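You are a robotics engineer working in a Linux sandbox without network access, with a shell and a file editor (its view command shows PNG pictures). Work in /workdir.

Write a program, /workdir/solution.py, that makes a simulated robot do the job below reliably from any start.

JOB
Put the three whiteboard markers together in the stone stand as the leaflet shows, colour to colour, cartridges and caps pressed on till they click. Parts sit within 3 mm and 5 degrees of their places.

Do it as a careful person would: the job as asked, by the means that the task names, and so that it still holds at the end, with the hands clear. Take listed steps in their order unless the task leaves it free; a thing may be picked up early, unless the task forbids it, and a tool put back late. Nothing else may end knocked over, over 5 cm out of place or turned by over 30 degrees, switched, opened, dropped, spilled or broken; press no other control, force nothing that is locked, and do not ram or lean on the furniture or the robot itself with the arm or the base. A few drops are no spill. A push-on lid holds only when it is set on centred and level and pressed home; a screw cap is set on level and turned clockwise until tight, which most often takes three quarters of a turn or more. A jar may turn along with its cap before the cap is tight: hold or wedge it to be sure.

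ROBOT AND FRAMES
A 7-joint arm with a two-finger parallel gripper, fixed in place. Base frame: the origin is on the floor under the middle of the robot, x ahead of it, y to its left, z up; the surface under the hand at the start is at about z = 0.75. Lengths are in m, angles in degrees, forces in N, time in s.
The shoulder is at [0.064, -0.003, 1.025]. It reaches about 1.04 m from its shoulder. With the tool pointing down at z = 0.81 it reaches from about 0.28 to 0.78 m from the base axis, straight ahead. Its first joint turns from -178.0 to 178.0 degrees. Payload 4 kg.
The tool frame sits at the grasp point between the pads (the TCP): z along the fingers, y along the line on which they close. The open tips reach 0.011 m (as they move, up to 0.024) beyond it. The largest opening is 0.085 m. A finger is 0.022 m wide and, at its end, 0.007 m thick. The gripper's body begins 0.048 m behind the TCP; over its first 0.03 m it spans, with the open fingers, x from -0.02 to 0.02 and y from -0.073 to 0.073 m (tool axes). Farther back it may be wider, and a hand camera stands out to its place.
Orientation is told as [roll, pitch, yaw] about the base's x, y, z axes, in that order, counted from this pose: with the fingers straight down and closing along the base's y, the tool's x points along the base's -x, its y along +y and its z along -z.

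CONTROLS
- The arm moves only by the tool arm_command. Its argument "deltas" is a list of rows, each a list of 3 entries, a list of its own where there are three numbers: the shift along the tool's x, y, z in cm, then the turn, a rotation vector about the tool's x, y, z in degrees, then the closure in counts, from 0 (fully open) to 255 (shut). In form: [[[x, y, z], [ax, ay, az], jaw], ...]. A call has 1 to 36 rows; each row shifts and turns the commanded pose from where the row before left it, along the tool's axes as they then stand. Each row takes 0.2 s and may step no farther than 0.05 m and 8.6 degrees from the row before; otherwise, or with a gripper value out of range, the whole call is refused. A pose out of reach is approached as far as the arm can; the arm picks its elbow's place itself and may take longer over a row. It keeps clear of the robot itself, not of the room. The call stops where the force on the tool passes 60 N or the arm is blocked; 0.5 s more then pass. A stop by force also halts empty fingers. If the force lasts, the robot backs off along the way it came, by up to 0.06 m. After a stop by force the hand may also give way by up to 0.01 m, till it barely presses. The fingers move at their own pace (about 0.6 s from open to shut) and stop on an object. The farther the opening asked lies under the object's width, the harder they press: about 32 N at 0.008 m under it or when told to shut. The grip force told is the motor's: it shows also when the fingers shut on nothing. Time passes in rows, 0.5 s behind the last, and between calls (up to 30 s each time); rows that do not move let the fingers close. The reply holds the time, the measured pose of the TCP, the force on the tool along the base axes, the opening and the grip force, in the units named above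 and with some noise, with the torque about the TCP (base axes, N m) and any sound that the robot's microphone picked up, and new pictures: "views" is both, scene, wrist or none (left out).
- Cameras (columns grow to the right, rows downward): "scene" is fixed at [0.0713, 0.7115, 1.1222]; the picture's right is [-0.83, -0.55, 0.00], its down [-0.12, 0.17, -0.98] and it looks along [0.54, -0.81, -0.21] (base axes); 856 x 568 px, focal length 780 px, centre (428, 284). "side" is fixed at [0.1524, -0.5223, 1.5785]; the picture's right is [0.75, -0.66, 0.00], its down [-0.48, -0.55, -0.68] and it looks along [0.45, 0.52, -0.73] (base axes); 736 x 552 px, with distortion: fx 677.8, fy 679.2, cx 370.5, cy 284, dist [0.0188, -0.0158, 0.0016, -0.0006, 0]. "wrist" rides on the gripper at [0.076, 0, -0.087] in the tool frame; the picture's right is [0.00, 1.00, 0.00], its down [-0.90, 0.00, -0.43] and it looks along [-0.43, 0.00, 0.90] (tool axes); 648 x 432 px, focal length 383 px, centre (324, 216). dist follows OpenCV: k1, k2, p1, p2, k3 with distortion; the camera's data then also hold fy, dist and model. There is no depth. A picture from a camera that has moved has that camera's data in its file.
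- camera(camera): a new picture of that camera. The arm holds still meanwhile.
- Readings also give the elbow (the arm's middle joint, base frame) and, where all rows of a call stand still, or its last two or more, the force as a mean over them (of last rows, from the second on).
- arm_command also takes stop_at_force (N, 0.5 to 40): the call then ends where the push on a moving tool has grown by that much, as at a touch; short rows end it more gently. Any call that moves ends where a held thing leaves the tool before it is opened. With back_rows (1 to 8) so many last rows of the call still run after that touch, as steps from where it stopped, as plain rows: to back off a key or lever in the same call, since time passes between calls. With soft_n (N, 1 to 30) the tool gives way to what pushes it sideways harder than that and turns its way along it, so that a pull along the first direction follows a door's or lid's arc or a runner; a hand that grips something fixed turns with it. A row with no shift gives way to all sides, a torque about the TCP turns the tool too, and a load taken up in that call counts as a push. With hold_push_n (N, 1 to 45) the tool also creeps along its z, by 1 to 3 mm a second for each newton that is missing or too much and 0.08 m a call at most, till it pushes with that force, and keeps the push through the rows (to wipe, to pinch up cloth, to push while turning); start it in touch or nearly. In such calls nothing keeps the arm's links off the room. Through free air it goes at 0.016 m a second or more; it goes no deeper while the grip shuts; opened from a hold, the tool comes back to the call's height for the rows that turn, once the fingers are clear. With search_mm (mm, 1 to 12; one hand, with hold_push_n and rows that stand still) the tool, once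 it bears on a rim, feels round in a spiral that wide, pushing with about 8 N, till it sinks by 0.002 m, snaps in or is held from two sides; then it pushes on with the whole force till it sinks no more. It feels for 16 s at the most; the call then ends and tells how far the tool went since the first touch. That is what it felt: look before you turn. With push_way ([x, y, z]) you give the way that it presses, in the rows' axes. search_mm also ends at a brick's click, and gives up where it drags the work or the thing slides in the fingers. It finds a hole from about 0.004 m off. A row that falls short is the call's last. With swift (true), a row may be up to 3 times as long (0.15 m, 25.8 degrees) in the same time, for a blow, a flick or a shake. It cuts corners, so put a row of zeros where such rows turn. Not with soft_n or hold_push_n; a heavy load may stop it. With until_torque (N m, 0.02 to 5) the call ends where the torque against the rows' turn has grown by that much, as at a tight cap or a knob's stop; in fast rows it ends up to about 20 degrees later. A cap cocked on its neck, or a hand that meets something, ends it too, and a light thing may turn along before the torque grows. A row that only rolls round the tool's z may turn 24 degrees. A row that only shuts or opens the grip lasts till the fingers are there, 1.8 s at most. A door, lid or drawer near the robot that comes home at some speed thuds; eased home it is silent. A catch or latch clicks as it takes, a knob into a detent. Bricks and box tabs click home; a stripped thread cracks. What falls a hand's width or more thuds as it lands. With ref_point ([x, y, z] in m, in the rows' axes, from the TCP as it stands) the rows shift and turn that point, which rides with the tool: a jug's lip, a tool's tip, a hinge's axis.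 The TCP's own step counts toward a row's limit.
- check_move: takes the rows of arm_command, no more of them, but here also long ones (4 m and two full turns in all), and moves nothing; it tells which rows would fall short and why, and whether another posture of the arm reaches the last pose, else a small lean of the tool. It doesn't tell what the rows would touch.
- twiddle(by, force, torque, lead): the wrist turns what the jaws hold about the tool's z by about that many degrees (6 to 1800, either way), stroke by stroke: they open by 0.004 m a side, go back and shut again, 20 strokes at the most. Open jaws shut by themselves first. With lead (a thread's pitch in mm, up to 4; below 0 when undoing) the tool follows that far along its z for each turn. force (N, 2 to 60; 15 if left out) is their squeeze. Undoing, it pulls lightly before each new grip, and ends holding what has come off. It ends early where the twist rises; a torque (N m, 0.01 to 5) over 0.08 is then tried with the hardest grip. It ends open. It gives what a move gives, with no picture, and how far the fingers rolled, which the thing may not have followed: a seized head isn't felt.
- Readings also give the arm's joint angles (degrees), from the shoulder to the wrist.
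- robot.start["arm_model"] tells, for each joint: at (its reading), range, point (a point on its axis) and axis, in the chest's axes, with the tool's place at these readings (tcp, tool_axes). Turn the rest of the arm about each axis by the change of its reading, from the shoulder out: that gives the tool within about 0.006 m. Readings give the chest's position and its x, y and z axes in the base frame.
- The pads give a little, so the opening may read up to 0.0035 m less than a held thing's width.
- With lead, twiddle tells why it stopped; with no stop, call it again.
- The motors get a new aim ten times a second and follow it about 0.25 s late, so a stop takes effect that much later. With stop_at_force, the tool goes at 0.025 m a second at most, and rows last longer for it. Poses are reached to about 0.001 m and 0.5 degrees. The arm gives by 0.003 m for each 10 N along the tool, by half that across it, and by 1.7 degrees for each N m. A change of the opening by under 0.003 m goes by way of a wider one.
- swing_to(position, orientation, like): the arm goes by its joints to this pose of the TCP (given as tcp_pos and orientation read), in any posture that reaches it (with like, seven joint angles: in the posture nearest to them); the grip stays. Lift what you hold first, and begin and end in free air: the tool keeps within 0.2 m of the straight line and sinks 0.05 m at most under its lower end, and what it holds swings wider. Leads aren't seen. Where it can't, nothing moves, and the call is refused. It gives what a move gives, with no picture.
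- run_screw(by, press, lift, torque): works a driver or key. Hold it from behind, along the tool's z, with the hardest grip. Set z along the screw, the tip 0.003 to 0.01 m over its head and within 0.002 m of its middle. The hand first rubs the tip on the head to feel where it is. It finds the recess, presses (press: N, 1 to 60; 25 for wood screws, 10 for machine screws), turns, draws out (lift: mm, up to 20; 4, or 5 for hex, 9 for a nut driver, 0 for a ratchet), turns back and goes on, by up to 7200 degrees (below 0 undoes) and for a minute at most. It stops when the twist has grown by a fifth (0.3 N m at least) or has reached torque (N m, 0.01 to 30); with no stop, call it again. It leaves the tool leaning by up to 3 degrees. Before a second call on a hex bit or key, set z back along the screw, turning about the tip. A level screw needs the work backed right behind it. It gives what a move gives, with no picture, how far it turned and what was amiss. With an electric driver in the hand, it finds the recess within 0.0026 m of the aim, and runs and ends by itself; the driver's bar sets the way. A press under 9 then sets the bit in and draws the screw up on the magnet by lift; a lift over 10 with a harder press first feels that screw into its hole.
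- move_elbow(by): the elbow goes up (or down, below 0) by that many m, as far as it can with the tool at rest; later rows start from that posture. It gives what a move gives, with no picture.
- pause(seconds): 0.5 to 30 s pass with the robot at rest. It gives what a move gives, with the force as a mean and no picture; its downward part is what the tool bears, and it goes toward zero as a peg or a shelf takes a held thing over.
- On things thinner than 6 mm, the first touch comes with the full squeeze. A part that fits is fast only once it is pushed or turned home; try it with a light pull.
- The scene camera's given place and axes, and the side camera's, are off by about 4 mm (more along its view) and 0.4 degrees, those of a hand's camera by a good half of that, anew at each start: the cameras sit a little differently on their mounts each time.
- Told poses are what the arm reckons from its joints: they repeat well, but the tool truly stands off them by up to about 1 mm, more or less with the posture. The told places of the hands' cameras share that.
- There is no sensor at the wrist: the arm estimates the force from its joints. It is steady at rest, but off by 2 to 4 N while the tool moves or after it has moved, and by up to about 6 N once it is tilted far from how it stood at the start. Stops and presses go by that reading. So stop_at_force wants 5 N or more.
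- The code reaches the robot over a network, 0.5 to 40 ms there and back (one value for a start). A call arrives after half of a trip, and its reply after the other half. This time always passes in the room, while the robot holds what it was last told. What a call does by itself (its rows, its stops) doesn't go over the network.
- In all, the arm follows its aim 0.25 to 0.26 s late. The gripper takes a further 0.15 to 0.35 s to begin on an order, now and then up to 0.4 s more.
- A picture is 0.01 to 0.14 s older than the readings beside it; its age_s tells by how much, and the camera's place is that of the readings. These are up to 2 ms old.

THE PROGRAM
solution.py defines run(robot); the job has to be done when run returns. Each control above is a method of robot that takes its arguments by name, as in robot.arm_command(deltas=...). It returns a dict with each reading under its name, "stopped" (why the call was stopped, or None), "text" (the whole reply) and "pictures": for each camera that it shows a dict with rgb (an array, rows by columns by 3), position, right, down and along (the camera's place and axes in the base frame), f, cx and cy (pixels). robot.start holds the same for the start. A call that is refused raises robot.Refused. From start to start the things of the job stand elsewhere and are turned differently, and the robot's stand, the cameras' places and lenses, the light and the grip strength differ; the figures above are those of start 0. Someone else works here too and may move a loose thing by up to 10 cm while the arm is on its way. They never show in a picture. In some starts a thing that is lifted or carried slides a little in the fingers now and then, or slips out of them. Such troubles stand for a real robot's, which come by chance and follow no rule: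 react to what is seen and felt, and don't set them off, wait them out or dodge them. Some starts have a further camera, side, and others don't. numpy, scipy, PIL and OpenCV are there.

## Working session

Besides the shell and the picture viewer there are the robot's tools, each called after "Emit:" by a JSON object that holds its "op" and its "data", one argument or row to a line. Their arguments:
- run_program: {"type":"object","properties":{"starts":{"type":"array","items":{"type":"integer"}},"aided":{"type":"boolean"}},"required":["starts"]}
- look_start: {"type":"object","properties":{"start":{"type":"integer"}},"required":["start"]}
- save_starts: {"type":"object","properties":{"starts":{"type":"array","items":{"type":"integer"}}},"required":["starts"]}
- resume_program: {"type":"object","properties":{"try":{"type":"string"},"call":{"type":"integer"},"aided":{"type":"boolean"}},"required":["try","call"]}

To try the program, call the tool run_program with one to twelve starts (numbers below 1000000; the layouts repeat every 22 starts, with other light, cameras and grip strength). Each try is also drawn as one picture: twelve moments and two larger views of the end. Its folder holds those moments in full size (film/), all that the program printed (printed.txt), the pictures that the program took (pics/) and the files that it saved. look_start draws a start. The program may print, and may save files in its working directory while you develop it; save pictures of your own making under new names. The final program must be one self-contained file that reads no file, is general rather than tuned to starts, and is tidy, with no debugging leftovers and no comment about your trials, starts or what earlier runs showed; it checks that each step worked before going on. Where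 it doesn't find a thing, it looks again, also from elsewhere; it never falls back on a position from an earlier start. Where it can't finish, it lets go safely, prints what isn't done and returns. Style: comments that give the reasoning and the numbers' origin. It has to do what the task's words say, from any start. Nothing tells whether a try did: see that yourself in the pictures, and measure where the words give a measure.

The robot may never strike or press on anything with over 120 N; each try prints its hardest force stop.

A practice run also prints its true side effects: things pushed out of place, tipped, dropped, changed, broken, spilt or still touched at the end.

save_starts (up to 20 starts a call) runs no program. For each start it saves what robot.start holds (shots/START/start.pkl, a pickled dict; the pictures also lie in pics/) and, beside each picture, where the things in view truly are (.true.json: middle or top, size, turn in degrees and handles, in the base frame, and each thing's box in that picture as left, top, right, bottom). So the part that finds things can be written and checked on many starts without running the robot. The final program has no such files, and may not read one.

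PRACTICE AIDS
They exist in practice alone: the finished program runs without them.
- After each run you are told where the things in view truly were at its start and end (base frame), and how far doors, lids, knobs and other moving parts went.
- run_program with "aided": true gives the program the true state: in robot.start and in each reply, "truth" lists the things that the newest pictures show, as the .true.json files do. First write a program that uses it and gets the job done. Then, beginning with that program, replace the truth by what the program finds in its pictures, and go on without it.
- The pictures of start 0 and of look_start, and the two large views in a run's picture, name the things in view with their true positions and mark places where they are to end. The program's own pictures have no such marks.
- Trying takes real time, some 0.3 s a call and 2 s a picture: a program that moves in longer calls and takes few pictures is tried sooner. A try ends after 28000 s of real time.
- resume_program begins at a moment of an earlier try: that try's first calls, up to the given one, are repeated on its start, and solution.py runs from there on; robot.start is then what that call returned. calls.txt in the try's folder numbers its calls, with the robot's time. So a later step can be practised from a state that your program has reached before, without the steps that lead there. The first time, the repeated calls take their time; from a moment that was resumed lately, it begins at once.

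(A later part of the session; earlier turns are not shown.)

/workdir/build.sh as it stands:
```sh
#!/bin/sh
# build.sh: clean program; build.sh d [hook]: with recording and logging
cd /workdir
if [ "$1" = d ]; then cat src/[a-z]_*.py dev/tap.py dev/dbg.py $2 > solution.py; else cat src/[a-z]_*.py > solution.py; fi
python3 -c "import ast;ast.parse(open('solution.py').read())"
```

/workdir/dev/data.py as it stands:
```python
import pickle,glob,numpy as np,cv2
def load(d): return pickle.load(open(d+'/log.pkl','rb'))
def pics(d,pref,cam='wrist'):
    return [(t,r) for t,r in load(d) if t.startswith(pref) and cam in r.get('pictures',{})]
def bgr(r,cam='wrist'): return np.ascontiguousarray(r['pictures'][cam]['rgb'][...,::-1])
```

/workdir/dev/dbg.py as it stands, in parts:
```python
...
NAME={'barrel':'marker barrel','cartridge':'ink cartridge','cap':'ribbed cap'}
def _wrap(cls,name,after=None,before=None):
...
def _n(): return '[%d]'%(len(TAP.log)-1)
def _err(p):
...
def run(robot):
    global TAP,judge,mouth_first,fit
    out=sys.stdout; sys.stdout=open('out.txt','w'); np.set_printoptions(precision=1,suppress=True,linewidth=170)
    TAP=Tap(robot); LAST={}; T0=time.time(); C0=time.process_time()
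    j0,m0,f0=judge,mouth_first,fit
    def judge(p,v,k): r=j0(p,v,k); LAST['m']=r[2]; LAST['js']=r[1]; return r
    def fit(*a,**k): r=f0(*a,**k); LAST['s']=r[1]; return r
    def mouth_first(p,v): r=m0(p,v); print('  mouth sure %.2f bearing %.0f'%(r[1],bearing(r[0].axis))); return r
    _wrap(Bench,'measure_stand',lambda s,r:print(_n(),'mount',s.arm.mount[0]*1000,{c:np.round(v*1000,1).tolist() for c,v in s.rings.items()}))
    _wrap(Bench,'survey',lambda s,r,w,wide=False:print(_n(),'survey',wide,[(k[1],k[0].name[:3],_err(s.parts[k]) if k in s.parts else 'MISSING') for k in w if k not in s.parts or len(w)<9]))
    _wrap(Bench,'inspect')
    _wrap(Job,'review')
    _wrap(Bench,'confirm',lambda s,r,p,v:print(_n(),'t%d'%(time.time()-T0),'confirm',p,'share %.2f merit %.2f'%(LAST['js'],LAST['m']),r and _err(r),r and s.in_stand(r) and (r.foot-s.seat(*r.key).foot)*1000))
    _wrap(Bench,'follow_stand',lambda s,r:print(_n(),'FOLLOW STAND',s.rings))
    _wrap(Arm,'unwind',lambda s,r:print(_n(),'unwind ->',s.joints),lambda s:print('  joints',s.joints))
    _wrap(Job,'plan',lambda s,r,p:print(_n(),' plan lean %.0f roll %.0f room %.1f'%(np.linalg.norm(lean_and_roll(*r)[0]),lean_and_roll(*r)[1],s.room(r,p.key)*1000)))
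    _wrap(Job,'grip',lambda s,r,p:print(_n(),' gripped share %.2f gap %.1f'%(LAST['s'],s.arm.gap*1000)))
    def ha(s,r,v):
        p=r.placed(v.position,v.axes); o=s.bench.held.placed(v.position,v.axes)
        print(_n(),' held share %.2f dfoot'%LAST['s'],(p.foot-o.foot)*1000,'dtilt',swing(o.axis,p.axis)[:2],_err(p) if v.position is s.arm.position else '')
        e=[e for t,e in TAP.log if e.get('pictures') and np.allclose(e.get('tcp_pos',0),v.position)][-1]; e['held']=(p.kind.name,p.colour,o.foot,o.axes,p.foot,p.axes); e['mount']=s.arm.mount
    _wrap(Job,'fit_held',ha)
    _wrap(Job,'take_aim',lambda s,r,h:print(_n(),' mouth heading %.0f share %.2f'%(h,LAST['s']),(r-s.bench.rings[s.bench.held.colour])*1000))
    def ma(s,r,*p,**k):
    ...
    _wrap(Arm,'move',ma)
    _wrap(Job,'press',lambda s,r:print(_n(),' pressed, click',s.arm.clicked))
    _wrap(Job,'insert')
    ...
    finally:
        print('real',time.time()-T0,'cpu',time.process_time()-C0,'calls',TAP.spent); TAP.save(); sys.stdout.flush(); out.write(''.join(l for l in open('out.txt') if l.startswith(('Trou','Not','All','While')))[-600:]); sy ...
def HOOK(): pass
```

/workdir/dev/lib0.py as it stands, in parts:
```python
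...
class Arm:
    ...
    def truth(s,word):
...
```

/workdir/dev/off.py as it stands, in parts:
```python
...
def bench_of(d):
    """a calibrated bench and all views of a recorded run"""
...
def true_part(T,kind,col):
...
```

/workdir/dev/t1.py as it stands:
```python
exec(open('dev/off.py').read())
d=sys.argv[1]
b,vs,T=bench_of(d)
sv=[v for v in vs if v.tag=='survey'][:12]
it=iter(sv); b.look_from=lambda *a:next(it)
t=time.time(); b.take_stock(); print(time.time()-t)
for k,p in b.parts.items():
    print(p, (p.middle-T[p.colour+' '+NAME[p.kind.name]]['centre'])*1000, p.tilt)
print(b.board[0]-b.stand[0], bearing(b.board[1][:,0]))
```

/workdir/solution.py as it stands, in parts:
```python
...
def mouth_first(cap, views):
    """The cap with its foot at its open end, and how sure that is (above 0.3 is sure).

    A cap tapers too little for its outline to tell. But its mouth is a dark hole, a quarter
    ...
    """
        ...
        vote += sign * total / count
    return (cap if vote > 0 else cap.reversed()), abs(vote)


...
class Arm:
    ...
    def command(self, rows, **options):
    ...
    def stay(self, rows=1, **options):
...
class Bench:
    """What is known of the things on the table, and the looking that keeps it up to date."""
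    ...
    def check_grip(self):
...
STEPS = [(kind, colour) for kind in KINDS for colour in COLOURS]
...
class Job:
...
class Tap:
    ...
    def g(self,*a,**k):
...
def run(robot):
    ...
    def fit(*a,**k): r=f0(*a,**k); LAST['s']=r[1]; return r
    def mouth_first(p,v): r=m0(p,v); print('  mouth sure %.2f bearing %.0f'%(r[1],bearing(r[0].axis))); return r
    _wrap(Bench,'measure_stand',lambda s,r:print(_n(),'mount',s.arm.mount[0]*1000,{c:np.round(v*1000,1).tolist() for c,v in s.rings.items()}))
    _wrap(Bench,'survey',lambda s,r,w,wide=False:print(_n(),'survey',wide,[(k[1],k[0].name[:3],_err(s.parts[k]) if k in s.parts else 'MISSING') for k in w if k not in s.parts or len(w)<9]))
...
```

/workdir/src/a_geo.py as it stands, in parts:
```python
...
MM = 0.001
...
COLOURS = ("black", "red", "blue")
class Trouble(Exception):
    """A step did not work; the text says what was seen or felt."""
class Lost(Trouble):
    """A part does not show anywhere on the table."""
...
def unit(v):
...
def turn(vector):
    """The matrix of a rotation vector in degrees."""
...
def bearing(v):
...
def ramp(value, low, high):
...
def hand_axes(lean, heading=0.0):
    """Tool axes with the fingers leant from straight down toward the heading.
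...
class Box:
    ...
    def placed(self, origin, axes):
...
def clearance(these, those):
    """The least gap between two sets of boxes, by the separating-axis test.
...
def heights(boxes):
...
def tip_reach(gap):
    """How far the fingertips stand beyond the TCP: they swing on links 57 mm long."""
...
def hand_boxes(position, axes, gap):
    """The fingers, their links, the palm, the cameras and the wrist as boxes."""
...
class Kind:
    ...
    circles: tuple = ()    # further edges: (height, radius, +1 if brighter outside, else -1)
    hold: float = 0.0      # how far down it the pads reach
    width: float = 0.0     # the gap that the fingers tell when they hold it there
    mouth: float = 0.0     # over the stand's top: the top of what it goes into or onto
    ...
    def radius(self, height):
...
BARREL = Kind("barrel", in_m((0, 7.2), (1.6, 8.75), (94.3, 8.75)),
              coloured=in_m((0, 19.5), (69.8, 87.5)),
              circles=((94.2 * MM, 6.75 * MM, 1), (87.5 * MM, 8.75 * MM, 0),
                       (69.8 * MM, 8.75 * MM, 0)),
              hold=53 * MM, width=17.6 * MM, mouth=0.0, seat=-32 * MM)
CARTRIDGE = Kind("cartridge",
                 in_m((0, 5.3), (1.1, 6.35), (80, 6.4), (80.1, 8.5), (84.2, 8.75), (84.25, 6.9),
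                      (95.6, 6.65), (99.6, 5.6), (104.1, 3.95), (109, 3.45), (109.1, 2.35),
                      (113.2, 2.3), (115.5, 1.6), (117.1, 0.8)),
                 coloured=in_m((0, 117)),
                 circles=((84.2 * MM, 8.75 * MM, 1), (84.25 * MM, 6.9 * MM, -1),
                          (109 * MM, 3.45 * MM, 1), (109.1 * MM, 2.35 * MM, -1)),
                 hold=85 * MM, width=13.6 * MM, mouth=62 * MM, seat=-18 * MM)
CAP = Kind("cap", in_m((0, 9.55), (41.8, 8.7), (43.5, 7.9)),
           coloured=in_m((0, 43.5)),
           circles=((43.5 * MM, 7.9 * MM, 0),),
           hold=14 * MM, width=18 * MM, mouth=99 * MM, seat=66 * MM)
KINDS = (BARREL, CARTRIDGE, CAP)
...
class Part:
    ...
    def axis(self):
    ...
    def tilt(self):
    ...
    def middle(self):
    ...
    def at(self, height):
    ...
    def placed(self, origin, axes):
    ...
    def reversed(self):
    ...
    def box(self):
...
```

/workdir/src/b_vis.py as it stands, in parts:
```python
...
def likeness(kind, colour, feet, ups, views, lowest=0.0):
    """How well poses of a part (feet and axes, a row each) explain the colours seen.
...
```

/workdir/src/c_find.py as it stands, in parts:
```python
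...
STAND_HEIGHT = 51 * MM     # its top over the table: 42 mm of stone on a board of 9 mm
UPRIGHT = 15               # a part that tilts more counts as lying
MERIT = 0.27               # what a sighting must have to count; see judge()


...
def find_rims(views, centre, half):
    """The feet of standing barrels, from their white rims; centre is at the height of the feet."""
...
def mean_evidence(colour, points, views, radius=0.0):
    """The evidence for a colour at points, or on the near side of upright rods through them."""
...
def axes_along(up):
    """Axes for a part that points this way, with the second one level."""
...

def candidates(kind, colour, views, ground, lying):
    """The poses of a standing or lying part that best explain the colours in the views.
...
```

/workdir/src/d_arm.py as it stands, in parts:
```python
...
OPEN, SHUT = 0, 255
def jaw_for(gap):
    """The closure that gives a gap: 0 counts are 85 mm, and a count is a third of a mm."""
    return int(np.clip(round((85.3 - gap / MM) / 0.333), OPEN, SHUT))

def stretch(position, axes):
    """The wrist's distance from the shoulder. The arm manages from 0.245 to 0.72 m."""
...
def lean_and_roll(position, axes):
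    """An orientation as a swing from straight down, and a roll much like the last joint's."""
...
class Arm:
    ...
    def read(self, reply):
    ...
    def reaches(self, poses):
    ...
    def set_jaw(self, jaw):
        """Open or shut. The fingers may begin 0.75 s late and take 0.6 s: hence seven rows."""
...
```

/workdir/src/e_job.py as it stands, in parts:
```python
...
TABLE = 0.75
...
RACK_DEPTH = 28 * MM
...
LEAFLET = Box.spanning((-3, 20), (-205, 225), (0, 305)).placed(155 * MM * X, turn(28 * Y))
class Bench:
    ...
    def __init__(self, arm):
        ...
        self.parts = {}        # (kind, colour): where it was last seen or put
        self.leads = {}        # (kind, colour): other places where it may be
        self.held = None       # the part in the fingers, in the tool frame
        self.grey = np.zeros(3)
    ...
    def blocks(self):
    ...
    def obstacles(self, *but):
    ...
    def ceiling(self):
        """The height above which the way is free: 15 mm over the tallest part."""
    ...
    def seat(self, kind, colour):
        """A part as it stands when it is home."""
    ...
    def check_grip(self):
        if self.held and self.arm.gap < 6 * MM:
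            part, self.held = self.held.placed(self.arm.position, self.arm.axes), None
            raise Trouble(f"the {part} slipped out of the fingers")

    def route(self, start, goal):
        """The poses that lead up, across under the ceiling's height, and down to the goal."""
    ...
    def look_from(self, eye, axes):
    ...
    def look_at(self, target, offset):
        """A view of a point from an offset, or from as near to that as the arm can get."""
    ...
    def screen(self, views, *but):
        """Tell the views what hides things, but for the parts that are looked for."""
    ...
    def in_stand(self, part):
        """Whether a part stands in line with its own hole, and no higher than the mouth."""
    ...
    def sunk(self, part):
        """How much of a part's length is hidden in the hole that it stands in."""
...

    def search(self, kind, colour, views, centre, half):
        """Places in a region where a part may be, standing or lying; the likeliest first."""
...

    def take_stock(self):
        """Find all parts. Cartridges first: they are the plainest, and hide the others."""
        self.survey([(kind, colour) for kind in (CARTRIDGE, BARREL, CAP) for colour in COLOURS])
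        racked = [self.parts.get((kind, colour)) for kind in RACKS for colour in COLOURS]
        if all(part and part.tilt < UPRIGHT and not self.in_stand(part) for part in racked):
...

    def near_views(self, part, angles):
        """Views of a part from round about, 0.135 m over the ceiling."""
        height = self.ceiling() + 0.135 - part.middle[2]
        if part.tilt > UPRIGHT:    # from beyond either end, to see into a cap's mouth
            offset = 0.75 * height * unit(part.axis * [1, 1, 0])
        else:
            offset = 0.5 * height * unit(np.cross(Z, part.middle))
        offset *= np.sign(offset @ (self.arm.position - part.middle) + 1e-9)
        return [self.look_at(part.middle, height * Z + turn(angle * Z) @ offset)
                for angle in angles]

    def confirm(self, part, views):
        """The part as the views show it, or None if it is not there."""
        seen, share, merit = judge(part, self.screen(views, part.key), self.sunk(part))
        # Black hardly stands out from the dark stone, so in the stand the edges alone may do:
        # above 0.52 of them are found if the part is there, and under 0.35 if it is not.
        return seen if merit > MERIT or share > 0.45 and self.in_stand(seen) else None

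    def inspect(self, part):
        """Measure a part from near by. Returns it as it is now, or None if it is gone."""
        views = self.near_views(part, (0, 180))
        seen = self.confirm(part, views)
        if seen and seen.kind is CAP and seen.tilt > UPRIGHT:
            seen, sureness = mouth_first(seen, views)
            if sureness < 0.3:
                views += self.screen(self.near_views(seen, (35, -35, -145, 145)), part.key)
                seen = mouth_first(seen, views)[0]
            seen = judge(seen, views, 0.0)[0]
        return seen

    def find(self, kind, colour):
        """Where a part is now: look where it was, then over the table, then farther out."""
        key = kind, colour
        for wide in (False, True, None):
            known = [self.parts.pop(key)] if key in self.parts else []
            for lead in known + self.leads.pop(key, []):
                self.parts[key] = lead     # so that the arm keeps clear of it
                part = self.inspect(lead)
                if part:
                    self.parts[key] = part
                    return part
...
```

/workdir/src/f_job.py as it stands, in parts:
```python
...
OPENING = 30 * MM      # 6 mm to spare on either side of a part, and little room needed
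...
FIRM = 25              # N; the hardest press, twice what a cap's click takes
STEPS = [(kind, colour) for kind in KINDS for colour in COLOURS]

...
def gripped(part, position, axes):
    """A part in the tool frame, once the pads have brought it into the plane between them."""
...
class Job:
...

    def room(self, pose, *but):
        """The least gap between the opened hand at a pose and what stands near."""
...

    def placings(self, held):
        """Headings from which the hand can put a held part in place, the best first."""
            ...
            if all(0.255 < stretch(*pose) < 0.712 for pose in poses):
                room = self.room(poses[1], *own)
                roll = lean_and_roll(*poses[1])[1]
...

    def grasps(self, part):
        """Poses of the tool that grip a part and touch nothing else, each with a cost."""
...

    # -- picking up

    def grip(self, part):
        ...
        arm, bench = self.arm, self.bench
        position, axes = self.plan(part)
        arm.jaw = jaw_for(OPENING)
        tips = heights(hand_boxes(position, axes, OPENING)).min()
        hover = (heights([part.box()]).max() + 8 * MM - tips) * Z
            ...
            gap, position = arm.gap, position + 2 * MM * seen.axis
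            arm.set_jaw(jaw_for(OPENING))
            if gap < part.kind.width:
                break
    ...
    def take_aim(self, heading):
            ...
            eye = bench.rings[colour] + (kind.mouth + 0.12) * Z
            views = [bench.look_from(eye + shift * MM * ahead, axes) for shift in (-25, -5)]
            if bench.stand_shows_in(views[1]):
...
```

View /workdir/pics/t.png

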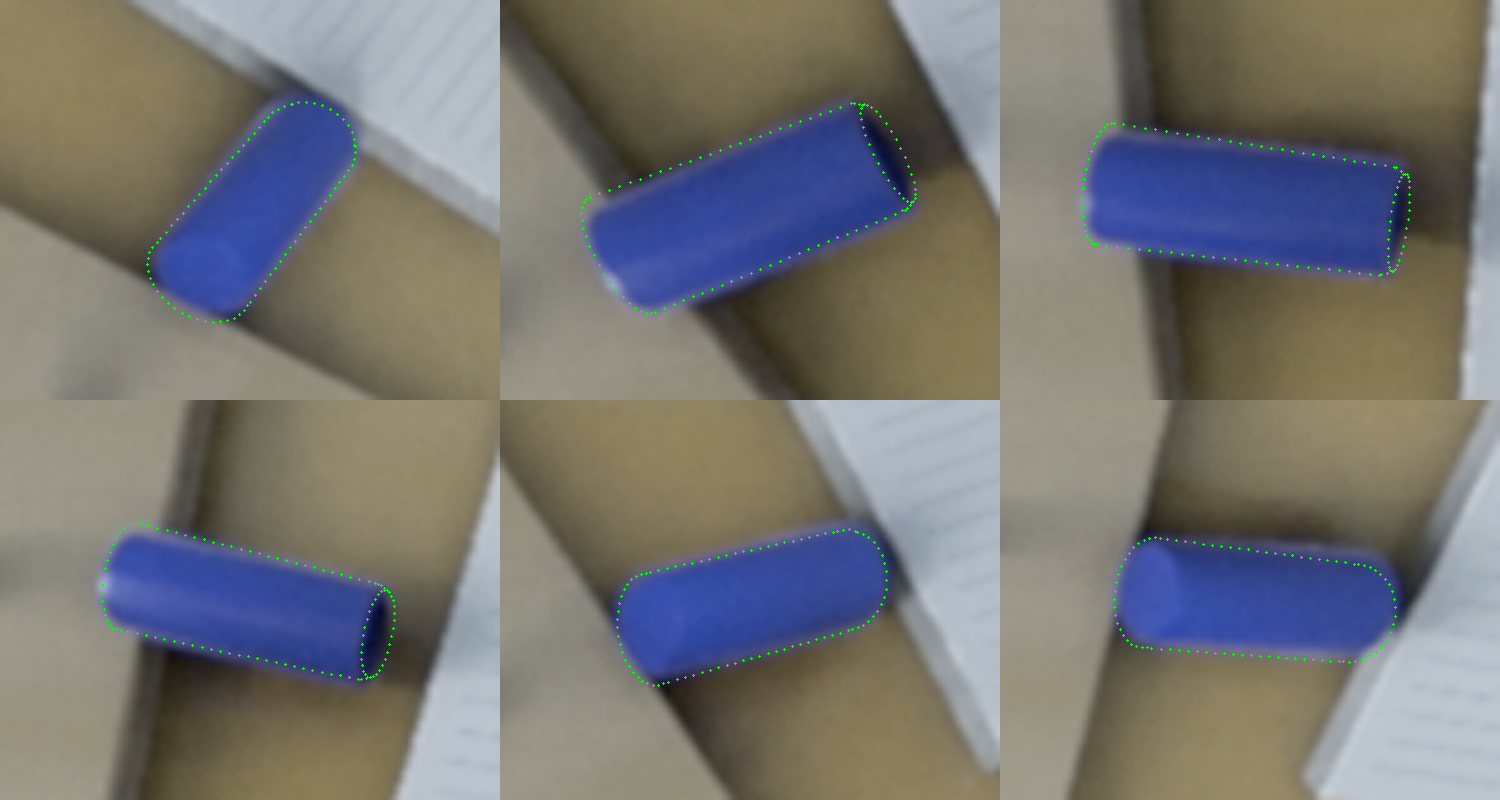

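```bash
cd /workdir; cat > dev/ed.py <<'E'
def sub(p,old,new):
    s=open(p).read(); assert old in s,(p,old); open(p,'w').write(s.replace(old,new))
def between(p,a,b,new):
    s=open(p).read(); i=s.index(a); j=s.index(b,i) if b else len(s); open(p,'w').write(s[:i]+new+s[j:])
A,B,C,D,E,F=['src/'+n+'.py' for n in 'a_geo b_vis c_find d_arm e_job f_job'.split()]; G='dev/dbg.py'
E
cp -r src /workdir/dev/src_015; python3 - <<'EOF'
exec(open('dev/ed.py').read())
sub(C,"UPRIGHT = 15               # a part that tilts more counts as lying","UPRIGHT = 6                # a part that tilts more lies or leans; a hole allows 2 degrees")
sub(C,"MERIT = 0.27               # what a sighting must have to count; see judge()\n","")
between(C,'def candidates(','def mouth_first','''def directions(tilts):
    """Directions at these tilts from the vertical, about 13 degrees apart all round."""
    return np.array([turn(heading * Z) @ turn(tilt * Y) @ Z for tilt in tilts for heading in
                     np.linspace(0, 360, int(27 * np.sin(np.radians(tilt))) + 1, endpoint=False)])


def candidates(kind, colour, views, layers, tilts, sunk=0.0):
    """The poses of a part that best explain the colours in the views.

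    layers are level grids of the points where its coloured mark may be, and tilts say how
    its axis may stand.
    """
    # Seeds are the spots where the views agree on the colour, more than round about.
    upright, ways = max(tilts) == 0, directions(tilts)
    levels = [np.float32(mean_evidence(colour, layer, views, upright * kind.radius(kind.mark)))
              for layer in layers]
    merit = np.ravel([level - 0.7 * cv2.blur(level, (13, 13)) for level in levels])
    order = np.argsort(-merit)[:3000 if upright else 500]
    seeds = np.reshape(layers, (-1, 3))[order[merit[order] > 0.1]]
    if not len(seeds):
        return []
    spots, ups = np.repeat(seeds, len(ways), 0), np.tile(ways, (len(seeds), 1))
    # The colour along the axis is a cheap first test that leaves 3000 poses for the full one.
    spine = sum(mean_evidence(colour, spots + (height - kind.mark) * ups, views)
                for a, b in kind.coloured for height in np.linspace(a, b, 6)[1:-1])
    best = np.argsort(-spine)[:3000]
    spots, ups = spots[best], ups[best]

    def rate(spots, ups):
        return likeness(kind, colour, spots - kind.mark * ups, ups, views, sunk)

    scores, found = rate(spots, ups), []
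    moves = np.vstack([np.zeros(3), np.eye(3), -np.eye(3)])
    while len(found) < 6 and scores.max() > 0.2:
        spot, up = spots[scores.argmax()], ups[scores.argmax()]
        scores[np.linalg.norm(spots - spot, axis=1) < 15 * MM] = 0
        for size in (4, 4, 3, 3, 2, 2, 2, 1, 1, 1):
            # Climb: try small shifts, and unless it stands small turns, and keep the best.
            tries = [(spot + size * MM * shift, unit(up + size * 0.03 * bend))
                     for shift in moves for bend in (moves[:1] if upright else moves)]
            rated = rate(*map(np.array, zip(*tries)))
            spot, up = tries[rated.argmax()]
        found.append((rated.max(), Part(kind, colour, spot - kind.mark * up, axes_along(up))))
    parts = [part for score, part in found if score > 0.25]
    # Colours hardly tell one end from the other; the edges will.
    return parts + [part.reversed() for part in parts if not upright]


def judge(part, views, sunk):
    """Fit a part to the views. Returns it, the share of its edges found, and its likeness.

    sunk is how much of its length is down in a hole.
    """
    spread = (4, 4, 4, 8, 8) if part.tilt > UPRIGHT else (4, 4, 4, 1, 1)
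    part, share = fit(part, views, spread, (sunk + part.kind.length) / 2, 4 * MM)
    return part, share, likeness(*part.key, part.foot[None], part.axis[None], views, sunk)[0]


''')
sub(A,"    hold: float = 0.0      # how far down it the pads reach\n","    mark: float = 0.0      # a height well inside its colour\n    hold: float = 0.0      # how far down it the pads reach\n")
sub(A,"              hold=53 * MM, width=17.6 * MM, mouth=0.0, seat=-32 * MM)","              mark=79 * MM, hold=53 * MM, width=17.6 * MM, mouth=0.0, seat=-32 * MM)")
sub(A,"                 hold=85 * MM,","                 mark=70 * MM, hold=85 * MM,")
sub(A,"           hold=14 * MM,","           mark=22 * MM, hold=14 * MM,")
sub(D,"85.3 - gap / MM) / 0.333)","85.3 - gap / MM) / 0.338)")
sub(E,"        self.leads = {}        # (kind, colour): other places where it may be\n","")
sub(E,'''            part, self.held = self.held.placed(self.arm.position, self.arm.axes), None
''','''            # Till it is seen again, it counts as standing on something right under the hand.
            foot = np.r_[self.arm.position[:2], TABLE + STAND_HEIGHT]
            part, self.held = Part(*self.held.key, foot, np.eye(3)), None
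            self.parts[part.key] = part
''')
between(E,'    def search(self','    def take_stock','''    def guesses(self, kind, colour, views, centre, half):
        """Three lists of poses for a part in a region: standing, lying, and leaning on things."""
        ground = self.ground(centre, half, self.floors() + self.blocks())
        # Barrels and cartridges stand in the racks' holes, not on top of them.
        floor = ground if kind is CAP else self.ground(centre, half, self.floors())
        if kind is BARREL:
            feet = find_rims(views, np.r_[centre[:2], self.board[0][2] + 9 * MM], half)
            standing = [Part(kind, colour, foot, np.eye(3)) for foot in feet]
        else:
            standing = candidates(kind, colour, views, [floor + kind.mark * Z], [0],
                                  0.0 if kind is CAP else RACK_DEPTH)
        yield standing + [self.seat(kind, colour)]
        yield candidates(kind, colour, views, [ground + 9 * MM * Z], [90])
        layers = [ground + height * MM * Z for height in range(9, 90, 6)]
        yield candidates(kind, colour, views, layers, range(0, 181, 15))

    def search(self, kind, colour, views, centre, half):
        """Places in a region where a part may be, the likeliest first."""
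        views, found = self.screen(views, (kind, colour)), []
        for guesses in self.guesses(kind, colour, views, centre, half):
            sightings = (judge(guess, views, self.sunk(guess)) for guess in guesses)
            found += [(share * like, part) for part, share, like in sightings]
            found.sort(key=lambda sighting: -sighting[0])
            if found[0][0] > 0.38:    # shadows and printed pictures come to 0.29 at most
                break
        # From far and from straight above a part shows little colour; a near look will decide.
        return [part for merit, part in found[:3] if merit > 0.1]

    def survey(self, wide=False):
        """Look the table over in two rows of views. Returns them, and the region they cover."""
        origin, axes = self.board
        # The near row looks back toward the robot, so that the wrist keeps away from the base.
        rows = ((-0.17, 0), (0.04, 33)) if wide else ((-0.10, 5), (-0.03, 28))
        across = np.linspace(0.45, -0.52, 7) if wide else np.linspace(0.33, -0.41, 6)
        views, self.arm.jaw = [], OPEN
        for (x, lean), order in zip(rows, (1, -1)):
            for y in across[::order]:
                eye = origin + axes @ [x, y, 0.38 if wide else 0.35]
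                views.append(self.look_from(eye, hand_axes(lean, bearing(eye) / 2)))
        return views, origin - 0.06 * X, (0.3, 0.58) if wide else (0.25, 0.5)

''')
sub(E,'''        self.survey([(kind, colour) for kind in (CARTRIDGE, BARREL, CAP) for colour in COLOURS])
''','''        region = self.survey()
        for key in itertools.product((CARTRIDGE, BARREL, CAP), COLOURS):
            for part in self.search(*key, *region)[:1]:
                self.parts[key] = part
''')
between(E,'    def near_views(self',None,'''    def near_views(self, part, angles):
        """Views of a part from round about, 0.135 m over the ceiling."""
        height = self.ceiling() + 0.135 - part.middle[2]
        if part.tilt > UPRIGHT:    # farther out and in line with it, to see into a cap's mouth
            offset = 0.75 * height * unit(part.axis * [1, 1, 0] + 1e-6 * Y)
        else:
            offset = 0.5 * height * unit(np.cross(Z, part.middle))
        offset *= np.sign(offset @ (self.arm.position - part.middle) + 1e-9)
        return [self.look_at(part.middle, height * Z + turn(angle * Z) @ offset)
                for angle in angles]

    def confirm(self, part, views):
        """The part as near views show it, or None if it is not there.

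        Over 0.52 of a part's edges are found if it is there, and under 0.37 if it is not.
        The likeness is 0 for a wrong colour, and 0.3 or more for the right one; but black
        hardly stands out from the dark stone, so in the stand the edges alone must do.
        """
        seen, share, like = judge(part, self.screen(views, part.key), self.sunk(part))
        sure = share > 0.45 and (like > 0.2 or self.in_stand(seen)) or share * like > 0.3
        return seen if sure else None

    def inspect(self, part):
        """Measure a part from near by. Returns it as it is now, or None if it is gone."""
        # Only views from its sides tell the slope of a part that lies or leans.
        views = self.near_views(part, (0, 180) if part.tilt < UPRIGHT else (0, 90, 180, 270))
        seen = self.confirm(part, views)
        if seen and seen.kind is CAP and not self.in_stand(seen):
            for _ in range(2):
                seen = judge(mouth_first(seen, views)[0], views, 0.0)[0]
        return seen

    def leads(self, key):
        """Places to look for a part: where it was, round there, over the table, farther out."""
        last = self.parts.get(key)
        if last:
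            yield last
            self.arm.jaw = OPEN
            spot = Part(*key, np.r_[last.middle[:2], TABLE], np.eye(3))
            views = self.near_views(spot, (45, 135, 225, 315))
            yield from self.search(*key, views, spot.foot, (0.13, 0.13))
        for wide in (False, True):
            yield from self.search(*key, *self.survey(wide))

    def find(self, kind, colour):
        for lead in self.leads((kind, colour)):
            self.parts[kind, colour] = lead    # so that the arm keeps clear of it
            part = self.inspect(lead)
            if part:
                self.parts[kind, colour] = part
                return part
        self.parts.pop((kind, colour), None)
        raise Lost(f"the {colour} {kind.name} is nowhere to be seen")
''')
between(F,'    def room(self','    def placings','''    def room(self, pose, opening, *but):
        """The least gap between the opened hand at a pose and what stands near."""
        return clearance(hand_boxes(*pose, opening), self.bench.obstacles(*but))

''')
sub(F,"room = self.room(poses[1], *own)","room = self.room(poses[1], OPENING, *own)")
between(F,'    def grasps(self','    # -- picking up','''    def grasps(self, part, holds):
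        """Grips that touch nothing else, the best first: the tool's pose and its opening.

        holds are the heights on the part, down to which the pads may reach.
        """
        ways, options = [], []
        for lean, heading in itertools.product(LEANS, range(0, 360, 15)):
            axes = axes_along(part.axis) @ hand_axes(lean, heading)
            slant, roll = lean_and_roll(part.middle, axes)
            slant = np.linalg.norm(slant)
            # Leant by 10 from the part's axis, the camera sees the most of it. For a lying part
            # the two squares settle on a hand that comes in at 25 degrees from its top end.
            if slant < 48 and abs(roll) < 172 and (lean >= 0 or part.tilt > UPRIGHT):
                ways.append((((lean - 10) / 30) ** 2 + ((slant - 10) / 16) ** 2 + abs(roll) / 60,
                             lean, axes))
        floors, reach = self.bench.floors(), tip_reach(part.kind.width)
        for (cost, lean, axes), (rank, hold) in itertools.product(ways, enumerate(holds)):
            cos, sin = np.cos(np.radians(lean)), abs(np.sin(np.radians(lean)))
            # The part's axis crosses the pads in their middle, 19 mm from the tips, or nearer
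            # to the tips where the table leaves no room. The pads are 22 mm wide.
            for depth in MM * np.array([19, 15, 12, 10, 8, 7, 6, 5, 4, 3]):
                point = part.at(hold + max(depth * cos, (depth - 38 * MM) * cos) + 11 * MM * sin)
                position = point - (reach - depth) * axes[:, 2]
                if clearance(hand_boxes(position, axes, part.kind.width), floors) > 1 * MM:
                    break
            else:
                continue
            if not all(0.25 < stretch(position + rise * Z, axes) < 0.712 for rise in (0, 0.04)):
                continue
            for narrow, opening in enumerate((OPENING, part.kind.width + 7 * MM)):
                room = self.room((position, axes), opening, part.key)
                if room > 1.5 * MM and clearance(hand_boxes(position, axes, opening), floors) > 0:
                    risk = 3 * ramp(room, 8 * MM, 1.5 * MM) + 2 * ramp(depth, 7 * MM, 3 * MM)
                    # Pads that are not level meet a lying part one after the other.
                    askew = abs(axes[2, 1]) * 8
                    options.append((cost + risk + askew + rank + 2 * narrow,
                                    (position, axes), opening))
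                    break
        return [option[1:] for option in sorted(options, key=lambda option: option[0])]

    def plan(self, part):
        """The best grip for which the arm can go all the way to the part's place."""
        bench, checks = self.bench, 0
        lifts = (0, 7, 14) if part.kind is CAP else (0,)
        for pose, opening in self.grasps(part, part.kind.hold + MM * np.array(lifts)):
            way_in = bench.route(self.arm.aim, pose)
            for _, _, poses in self.placings(gripped(part, *pose))[:4]:
                if self.arm.reaches(way_in + bench.route(pose, poses[0]) + poses[1:]):
                    return pose, opening
                checks += 1
            if checks > 60:
                break
        raise Trouble(f"the hand cannot get at the {part}")

''')
sub(F,'''        position, axes = self.plan(part)
        arm.jaw = jaw_for(OPENING)
        tips = heights(hand_boxes(position, axes, OPENING)).min()''','''        (position, axes), opening = self.plan(part)
        arm.jaw = jaw_for(opening)
        tips = heights(hand_boxes(position, axes, opening)).min()''')
sub(F,'''            arm.set_jaw(jaw_for(OPENING))
            if gap <''','''            arm.set_jaw(jaw_for(opening))
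            if gap <''')
sub(F,"for shift in (-25, -5)]","for shift in (-45, -25)]")
sub(F,"STEPS = [","LEANS = [0] + [sign * lean for lean in (10, 18, 25, 33, 45, 55, 65, 78, 90) for sign in (1, -1)]\nSTEPS = [")
between(G,"    def judge(p,v,k)","    def fit(","    def judge(p,v,k): r=j0(p,v,k); LAST['m']=r[2]; LAST['js']=r[1]; return r\n")
sub(G,"'share %.2f merit %.2f'","'share %.2f like %.2f'")
between(G,"    _wrap(Bench,'survey'","    _wrap(Bench,'inspect'","""    _wrap(Bench,'survey'); _wrap(Bench,'near_views')
    def sa(s,r,k,c,v,cen,half):
        if TAP.tag!='take_stock' or not r or 'err' in _err(r[0]) and np.linalg.norm(r[0].middle-TAP.T[c+' '+NAME[k.name]]['centre'])>0.004: print(_n(),'search',c,k.name,half,[_err(p) for p in r])
    _wrap(Bench,'take_stock'); _wrap(Bench,'search',sa)
""")
between(G,"    _wrap(Job,'plan'","    _wrap(Job,'grip'","""    _wrap(Job,'plan',lambda s,r,p:print(_n(),' plan slant %.0f roll %.0f lean %.0f open %.0f room %.1f'%(np.linalg.norm(lean_and_roll(*r[0])[0]),lean_and_roll(*r[0])[1],np.degrees(np.arctan2(p.axis@r[0][1][:,0],-p.axis@r[0][1][:,2])),r[1]*1000,s.room(*r,p.key)*1000)))
""")
sub(G,"print('  mouth sure %.2f bearing %.0f'%(r[1],bearing(r[0].axis)))","print('  mouth sure %.2f bearing %.0f tilt %.0f'%(r[1],bearing(r[0].axis),r[0].tilt))")
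sub(G,"'calls',TAP.spent)","'calls',TAP.spent,'MB',__import__('resource').getrusage(0).ru_maxrss//1024)")
EOF
./build.sh d; cat > dev/t11.py <<'E'
exec(open('dev/off.py').read())
# standing caps: which way up?
for d in sorted(glob.glob('runs/015_*'))+['runs/014_start2']:
    b,vs,T=bench_of(d); T0=vs[12].truth
    import re
    for l in open(d+'/out.txt'):
        m=re.match(r'\[(\d+)\] (?:t\d+ confirm|inspect) (\w+) cap .*tilt[\d.]+/0 False',l)
        if m:
            i=int(m[1]); views=[v for v in vs if v.i<=i][-2:]; p=true_part(views[-1].truth,CAP,m[2]); b.screen(views)
            q,sh,like=judge(p,views,0); r=judge(p.reversed(),views,0); o,s=mouth_first(q,views)
            print(d[-7:],m[2],'share %.2f like %.2f rev share %.2f'%(sh,like,r[1]),'sure %.2f tilt %.0f'%(s,o.tilt))
E
python3 dev/t11.py
```

```text
start47 red share 0.73 like 0.83 rev share 0.68 sure 0.88 tilt 0
start47 blue share 0.85 like 0.75 rev share 0.74 sure 1.02 tilt 1
start51 black share 0.82 like 0.90 rev share 0.81 sure 0.87 tilt 0
start51 blue share 0.84 like 0.86 rev share 0.76 sure 0.87 tilt 0
start52 red share 0.69 like 0.86 rev share 0.65 sure 0.76 tilt 1
start57 black share 0.90 like 0.88 rev share 0.75 sure 0.81 tilt 0
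start57 red share 0.88 like 0.88 rev share 0.77 sure 0.79 tilt 0
start57 blue share 0.89 like 0.86 rev share 0.81 sure 0.86 tilt 1
_start2 black share 0.76 like 0.86 rev share 0.68 sure 0.59 tilt 0
_start2 blue share 0.81 like 0.83 rev share 0.75 sure 0.91 tilt 0
```

```bash
cd /workdir; python3 - <<'EOF'
exec(open('dev/ed.py').read())
sub(C,'''    """The cap with its foot at its open end, and how sure that is (above 0.3 is sure).
''','''    """The cap with its foot at its open end.
''')
sub(C,"    return (cap if vote > 0 else cap.reversed()), abs(vote)\n","    # A cap that stands is most likely mouth down, so turning that over takes a clear vote.\n    return cap if vote > (-0.2 if cap.tilt < UPRIGHT else 0) else cap.reversed()\n")
sub(E,"mouth_first(seen, views)[0]","mouth_first(seen, views)")
between(G,"    def mouth_first(p,v)","    _wrap(Bench,'measure_stand'","    def mouth_first(p,v): r=m0(p,v); (r is not p or p.tilt>6) and print('  mouth vote %.2f bearing %.0f tilt %.0f'%(VOTE,bearing(r.axis),r.tilt)); return r\n")
s=open('build.sh').read().replace('$2 > solution.py;','$2 | sed \'s/^    return cap if vote >/    globals()["VOTE"]=vote\\n&/\' > solution.py;'); open('build.sh','w').write(s)
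EOF
cat > dev/h_drop.py <<'E'
def HOOK():
    rng=np.random.default_rng(int(abs(TAP.start['tcp_pos'][0])*1e4+TAP.start['pictures']['wrist']['rgb'].sum())); todo={k for k in STEPS if rng.random()<0.6}; lost=set()
    go=Bench.go
    def drop(s,*poses,**o):
        if s.held and s.held.key in todo and TAP.tag=='take_aim':
            todo.discard(s.held.key); rows=s.arm.rows(poses,0.03,8); k=int(rng.integers(max(1,len(rows)//4),len(rows)+1))
            rows=(rows+[[[0,0,0],[0,0,0],255]]*3)[:min(k+3,36)]
            rows=[[r[0],r[1],255 if i<len(rows)-3 else jaw_for(s.held.kind.width+0.007)] for i,r in enumerate(rows)]
            s.arm.command(rows); s.arm.stay(7); s.arm.aim=s.arm.position,s.arm.axes
            print(_n(),'DROP',s.held,'at',(s.held.placed(s.arm.position,s.arm.axes).foot-s.stand[0])*1000); s.check_grip()
        return go(s,*poses,**o)
    Bench.go=drop
    leads=Bench.leads
    def few(s,key):
        if key in lost: return
        sv=s.survey
        class Enough(Exception): pass
        def survey(wide=False):
            if wide: raise Enough
            return sv(wide)
        s.survey=survey
        try:
            for i,p in enumerate(leads(s,key)):
                t=TAP.T.get(key[1]+' '+NAME[key[0].name])
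                if i==1: print('  LANDED',key[1],key[0].name,(np.array(t['centre'])-s.stand[0])*1000,'tilt',t['tilt'],'yaw',t['yaw'])
                del s.survey; yield p; s.survey=survey
        except Enough: lost.add(key); print('  LOST',key[1],key[0].name,TAP.T.get(key[1]+' '+NAME[key[0].name]),s.stand[0])
        finally: s.__dict__.pop('survey',None)
    Bench.leads=few
    plan=Job.plan; bad={}
    def p2(s,part):
        try: return plan(s,part)
        except Trouble: lost.add(part.key); print('  NOGRASP',part,(part.middle-s.bench.stand[0])*1000,part.axis); raise
    Job.plan=p2
E
./build.sh d dev/h_drop.py; grep -n VOTE solution.py | head -3
cat > dev/t12.py <<'E'
exec(open('dev/off.py').read())
d='runs/014_start0'
b,vs,T=bench_of(d)
for c in COLOURS: b.parts[BARREL,c]=b.seat(BARREL,c)
for c,i in (('black',267),('red',364),('red',438),('blue',571)):
    views=[v for v in vs if v.i<=i and v.tag=='survey'][-12:]; t=views[-1].truth[c+' ink cartridge']; t0=time.time()
    r=b.search(CARTRIDGE,c,views,b.board[0]-0.06*X,(0.25,0.5))
    print(c,t['tilt'],[((p.middle-t['centre'])*1000,round(p.tilt)) for p in r],time.time()-t0)
    j=Job.__new__(Job); j.bench=b; j.arm=b.arm
    if r:
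        t0=time.time(); b.parts[r[0].key]=r[0]; g=j.grasps(r[0],[0.085]); print('  grasps',len(g),time.time()-t0)
p=true_part(vs[12].truth,CAP,'black');t0=time.time(); g=j.grasps(p,[0.014,0.021,0.028]); print('  grasps',len(g),time.time()-t0,lean_and_roll(*g[0][0]))
E
python3 dev/t12.py
```

```text
660:    globals()["VOTE"]=vote
1509:    def mouth_first(p,v): r=m0(p,v); (r is not p or p.tilt>6) and print('  mouth vote %.2f bearing %.0f tilt %.0f'%(VOTE,bearing(r.axis),r.tilt)); return r
black 88 [(array([228.52, -82.18,  16.7 ]), 98), (array([229.61, -64.6 ,  19.42]), 84), (array([228.16, -81.7 ,  17.42]), 97)] 16.00743341445923
  grasps 0 0.1154792308807373
red 23 [(array([ 1.08,  0.21, -0.73]), 23), (array([ 1.1 ,  0.26, -0.51]), 23), (array([ 1.23,  0.03, -1.07]), 22)] 12.08204984664917
  grasps 113 0.3160121440887451
red 23 [(array([ 1.39, -0.09, -0.77]), 22), (array([ 1.34, -0.06, -0.77]), 22), (array([ 1.25,  0.06, -0.59]), 23)] 12.298776626586914
  grasps 113 0.4332449436187744
blue 19 [(array([ 1.86,  0.2 , -0.49]), 19), (array([-60.42, 536.26, -77.15]), 116), (array([-60.75, 530.83, -66.51]), 121)] 14.967125177383423
  grasps 104 0.41722702980041504
  grasps 275 0.7810394763946533 (array([-5.  , -8.66,  0.  ]), np.float64(0.18810094591407278))
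```

```bash
cd /workdir; python3 - <<'EOF'
exec(open('dev/ed.py').read())
between(C,"    spots, ups = np.repeat(seeds","    def rate(",'''    # The colour along the axis is a cheap first test; it leaves five directions for each seed.
    spine = sum(mean_evidence(colour, seeds[:, None] + (height - kind.mark) * ways, views)
                for a, b in kind.coloured for height in np.linspace(a, b, 6)[1:-1])
    best = np.argsort(-spine)[:, :5]
    spots, ups = np.repeat(seeds, best.shape[1], 0), ways[best.ravel()]

''')
sub(E,'''        return [part for merit, part in found[:3] if merit > 0.1]
''','''        leads = []
        for merit, part in found:
            if merit > 0.1 and all(np.linalg.norm(part.middle - lead.middle) > 10 * MM
                                   for lead in leads):
                leads.append(part)
        return leads[:3]
''')
EOF
python3 dev/t12.py; python3 dev/t1.py runs/015_start52;  python3 dev/t1.py runs/015_start47
```

```text
black 88 [(array([228.16, -81.7 ,  17.42]), 97), (array([ 1.72,  0.4 , -2.04]), 90), (array([15.76, 11.4 , -2.79]), 92)] 15.478302240371704
  grasps 0 0.07696747779846191
red 23 [(array([ 1.08,  0.21, -0.73]), 23), (array([ -2.57,  -0.06, -11.74]), 157), (array([-54.62, -30.18, -84.38]), 4)] 10.902862787246704
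  grasps 113 0.3022494316101074
red 23 [(array([ 1.39, -0.09, -0.77]), 22), (array([-53.92, -25.82, -84.99]), 6), (array([-53.66, -28.51, -73.85]), 179)] 11.765856981277466
  grasps 113 0.3379333019256592
blue 19 [(array([ 1.86,  0.2 , -0.49]), 19), (array([-61.7 , 519.77, -46.79]), 140), (array([-61.05, 542.97, -90.31]), 110)] 13.551043510437012
  grasps 104 0.3763411045074463
  grasps 275 0.6944642066955566 (array([-5.  , -8.66,  0.  ]), np.float64(0.18810094591407278))
43.57710886001587
black cartridge [  93.87 -314.43   -0.41] 0.41701830389231176
red cartridge [  39.13 -160.3   -25.14] 0.14526532497933486
blue cartridge [  39.92 -155.23  -25.36] 0.07977271441037058
black barrel [-19.6  156.02  -9.71] 0.7143566077147581
red barrel [-20.13 159.66  -9.68] 0.4401115642369808
blue barrel [-18.86 329.35  -9.83] 0.20929596085407162
black cap [ 0.12 -0.4  -0.83] 0.41653743916394165
red cap [ -33.04 -208.68 -108.81] 0.31777028693923903
blue cap [ -75.82 -281.39 -125.18] 99.53370552212573
[-0.  0.  0.] -0.10104030200066914
41.27967405319214
black cartridge [  39.89 -329.87  -23.96] 0.6948090160907519
red cartridge [  39.61 -160.34  -23.61] 0.30508220099284117
blue cartridge [  39.79 -155.25  -23.64] 0.4561268547519554
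black barrel [-19.95 154.44  -8.87] 0.5594602087106882
red barrel [-19.97 158.97  -8.81] 1.267653983647802
blue barrel [-77.15 544.31 -60.33] 86.87912101262428
black cap [-135.03 -402.48 -129.18] 92.32894208424794
red cap [  86.85    0.45 -107.95] 0.7724332574180469
blue cap [  -0.74 -160.4  -106.98] 0.25937018785312366
[0. 0. 0.] -0.15009152558810968
```

```bash
cd /workdir; python3 - <<'EOF'
exec(open('dev/ed.py').read())
between(E,"            sightings = (judge(","            found.sort(",'''            for guess in guesses:
                part, share, like = judge(guess, views, self.sunk(guess))
                # A barrel's rim is a sure sign, while from above it shows little of its colour.
                trust = 2.5 if kind is BARREL and part.tilt < UPRIGHT else 1
                pictured = clearance([part.box()], [LEAFLET.placed(*self.board)]) < 0
                found.append((0 if pictured else trust * share * like, part))
''')
sub(E,"        # From far and from straight above a part shows little colour; a near look will decide.\n","")
EOF
sed -i 's/^b,vs,T=bench_of(d)$/b,vs,T=bench_of(d); T=vs[20].truth/' dev/t1.py
python3 dev/t12.py | head -1;  python3 dev/t1.py runs/015_start47; ./build.sh d dev/h_drop.py
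```

```text
black 88 [(array([ 1.72,  0.4 , -2.04]), 90), (array([15.76, 11.4 , -2.79]), 92), (array([-13.46, -11.67,  -3.74]), 95)] 15.491727352142334
48.27456259727478
black cartridge [-0.11  0.13  1.04] 0.6948090160907519
red cartridge [-0.39 -0.34  1.39] 0.30508220099284117
blue cartridge [-0.21 -0.25  1.36] 0.4561268547519554
black barrel [ 0.05 -0.56  1.13] 0.5594602087106882
red barrel [ 0.03 -1.03  1.19] 1.267653983647802
blue barrel [-0.12 -0.22  1.97] 0.28726979021789567
black cap [0.97 0.52 0.82] 92.32894208424794
red cap [-0.15 -0.55  0.05] 0.7724332574180469
blue cap [ 0.26 -0.4   1.02] 0.25937018785312366
[ 0. -0.  0.] 0.021041846483100812
```

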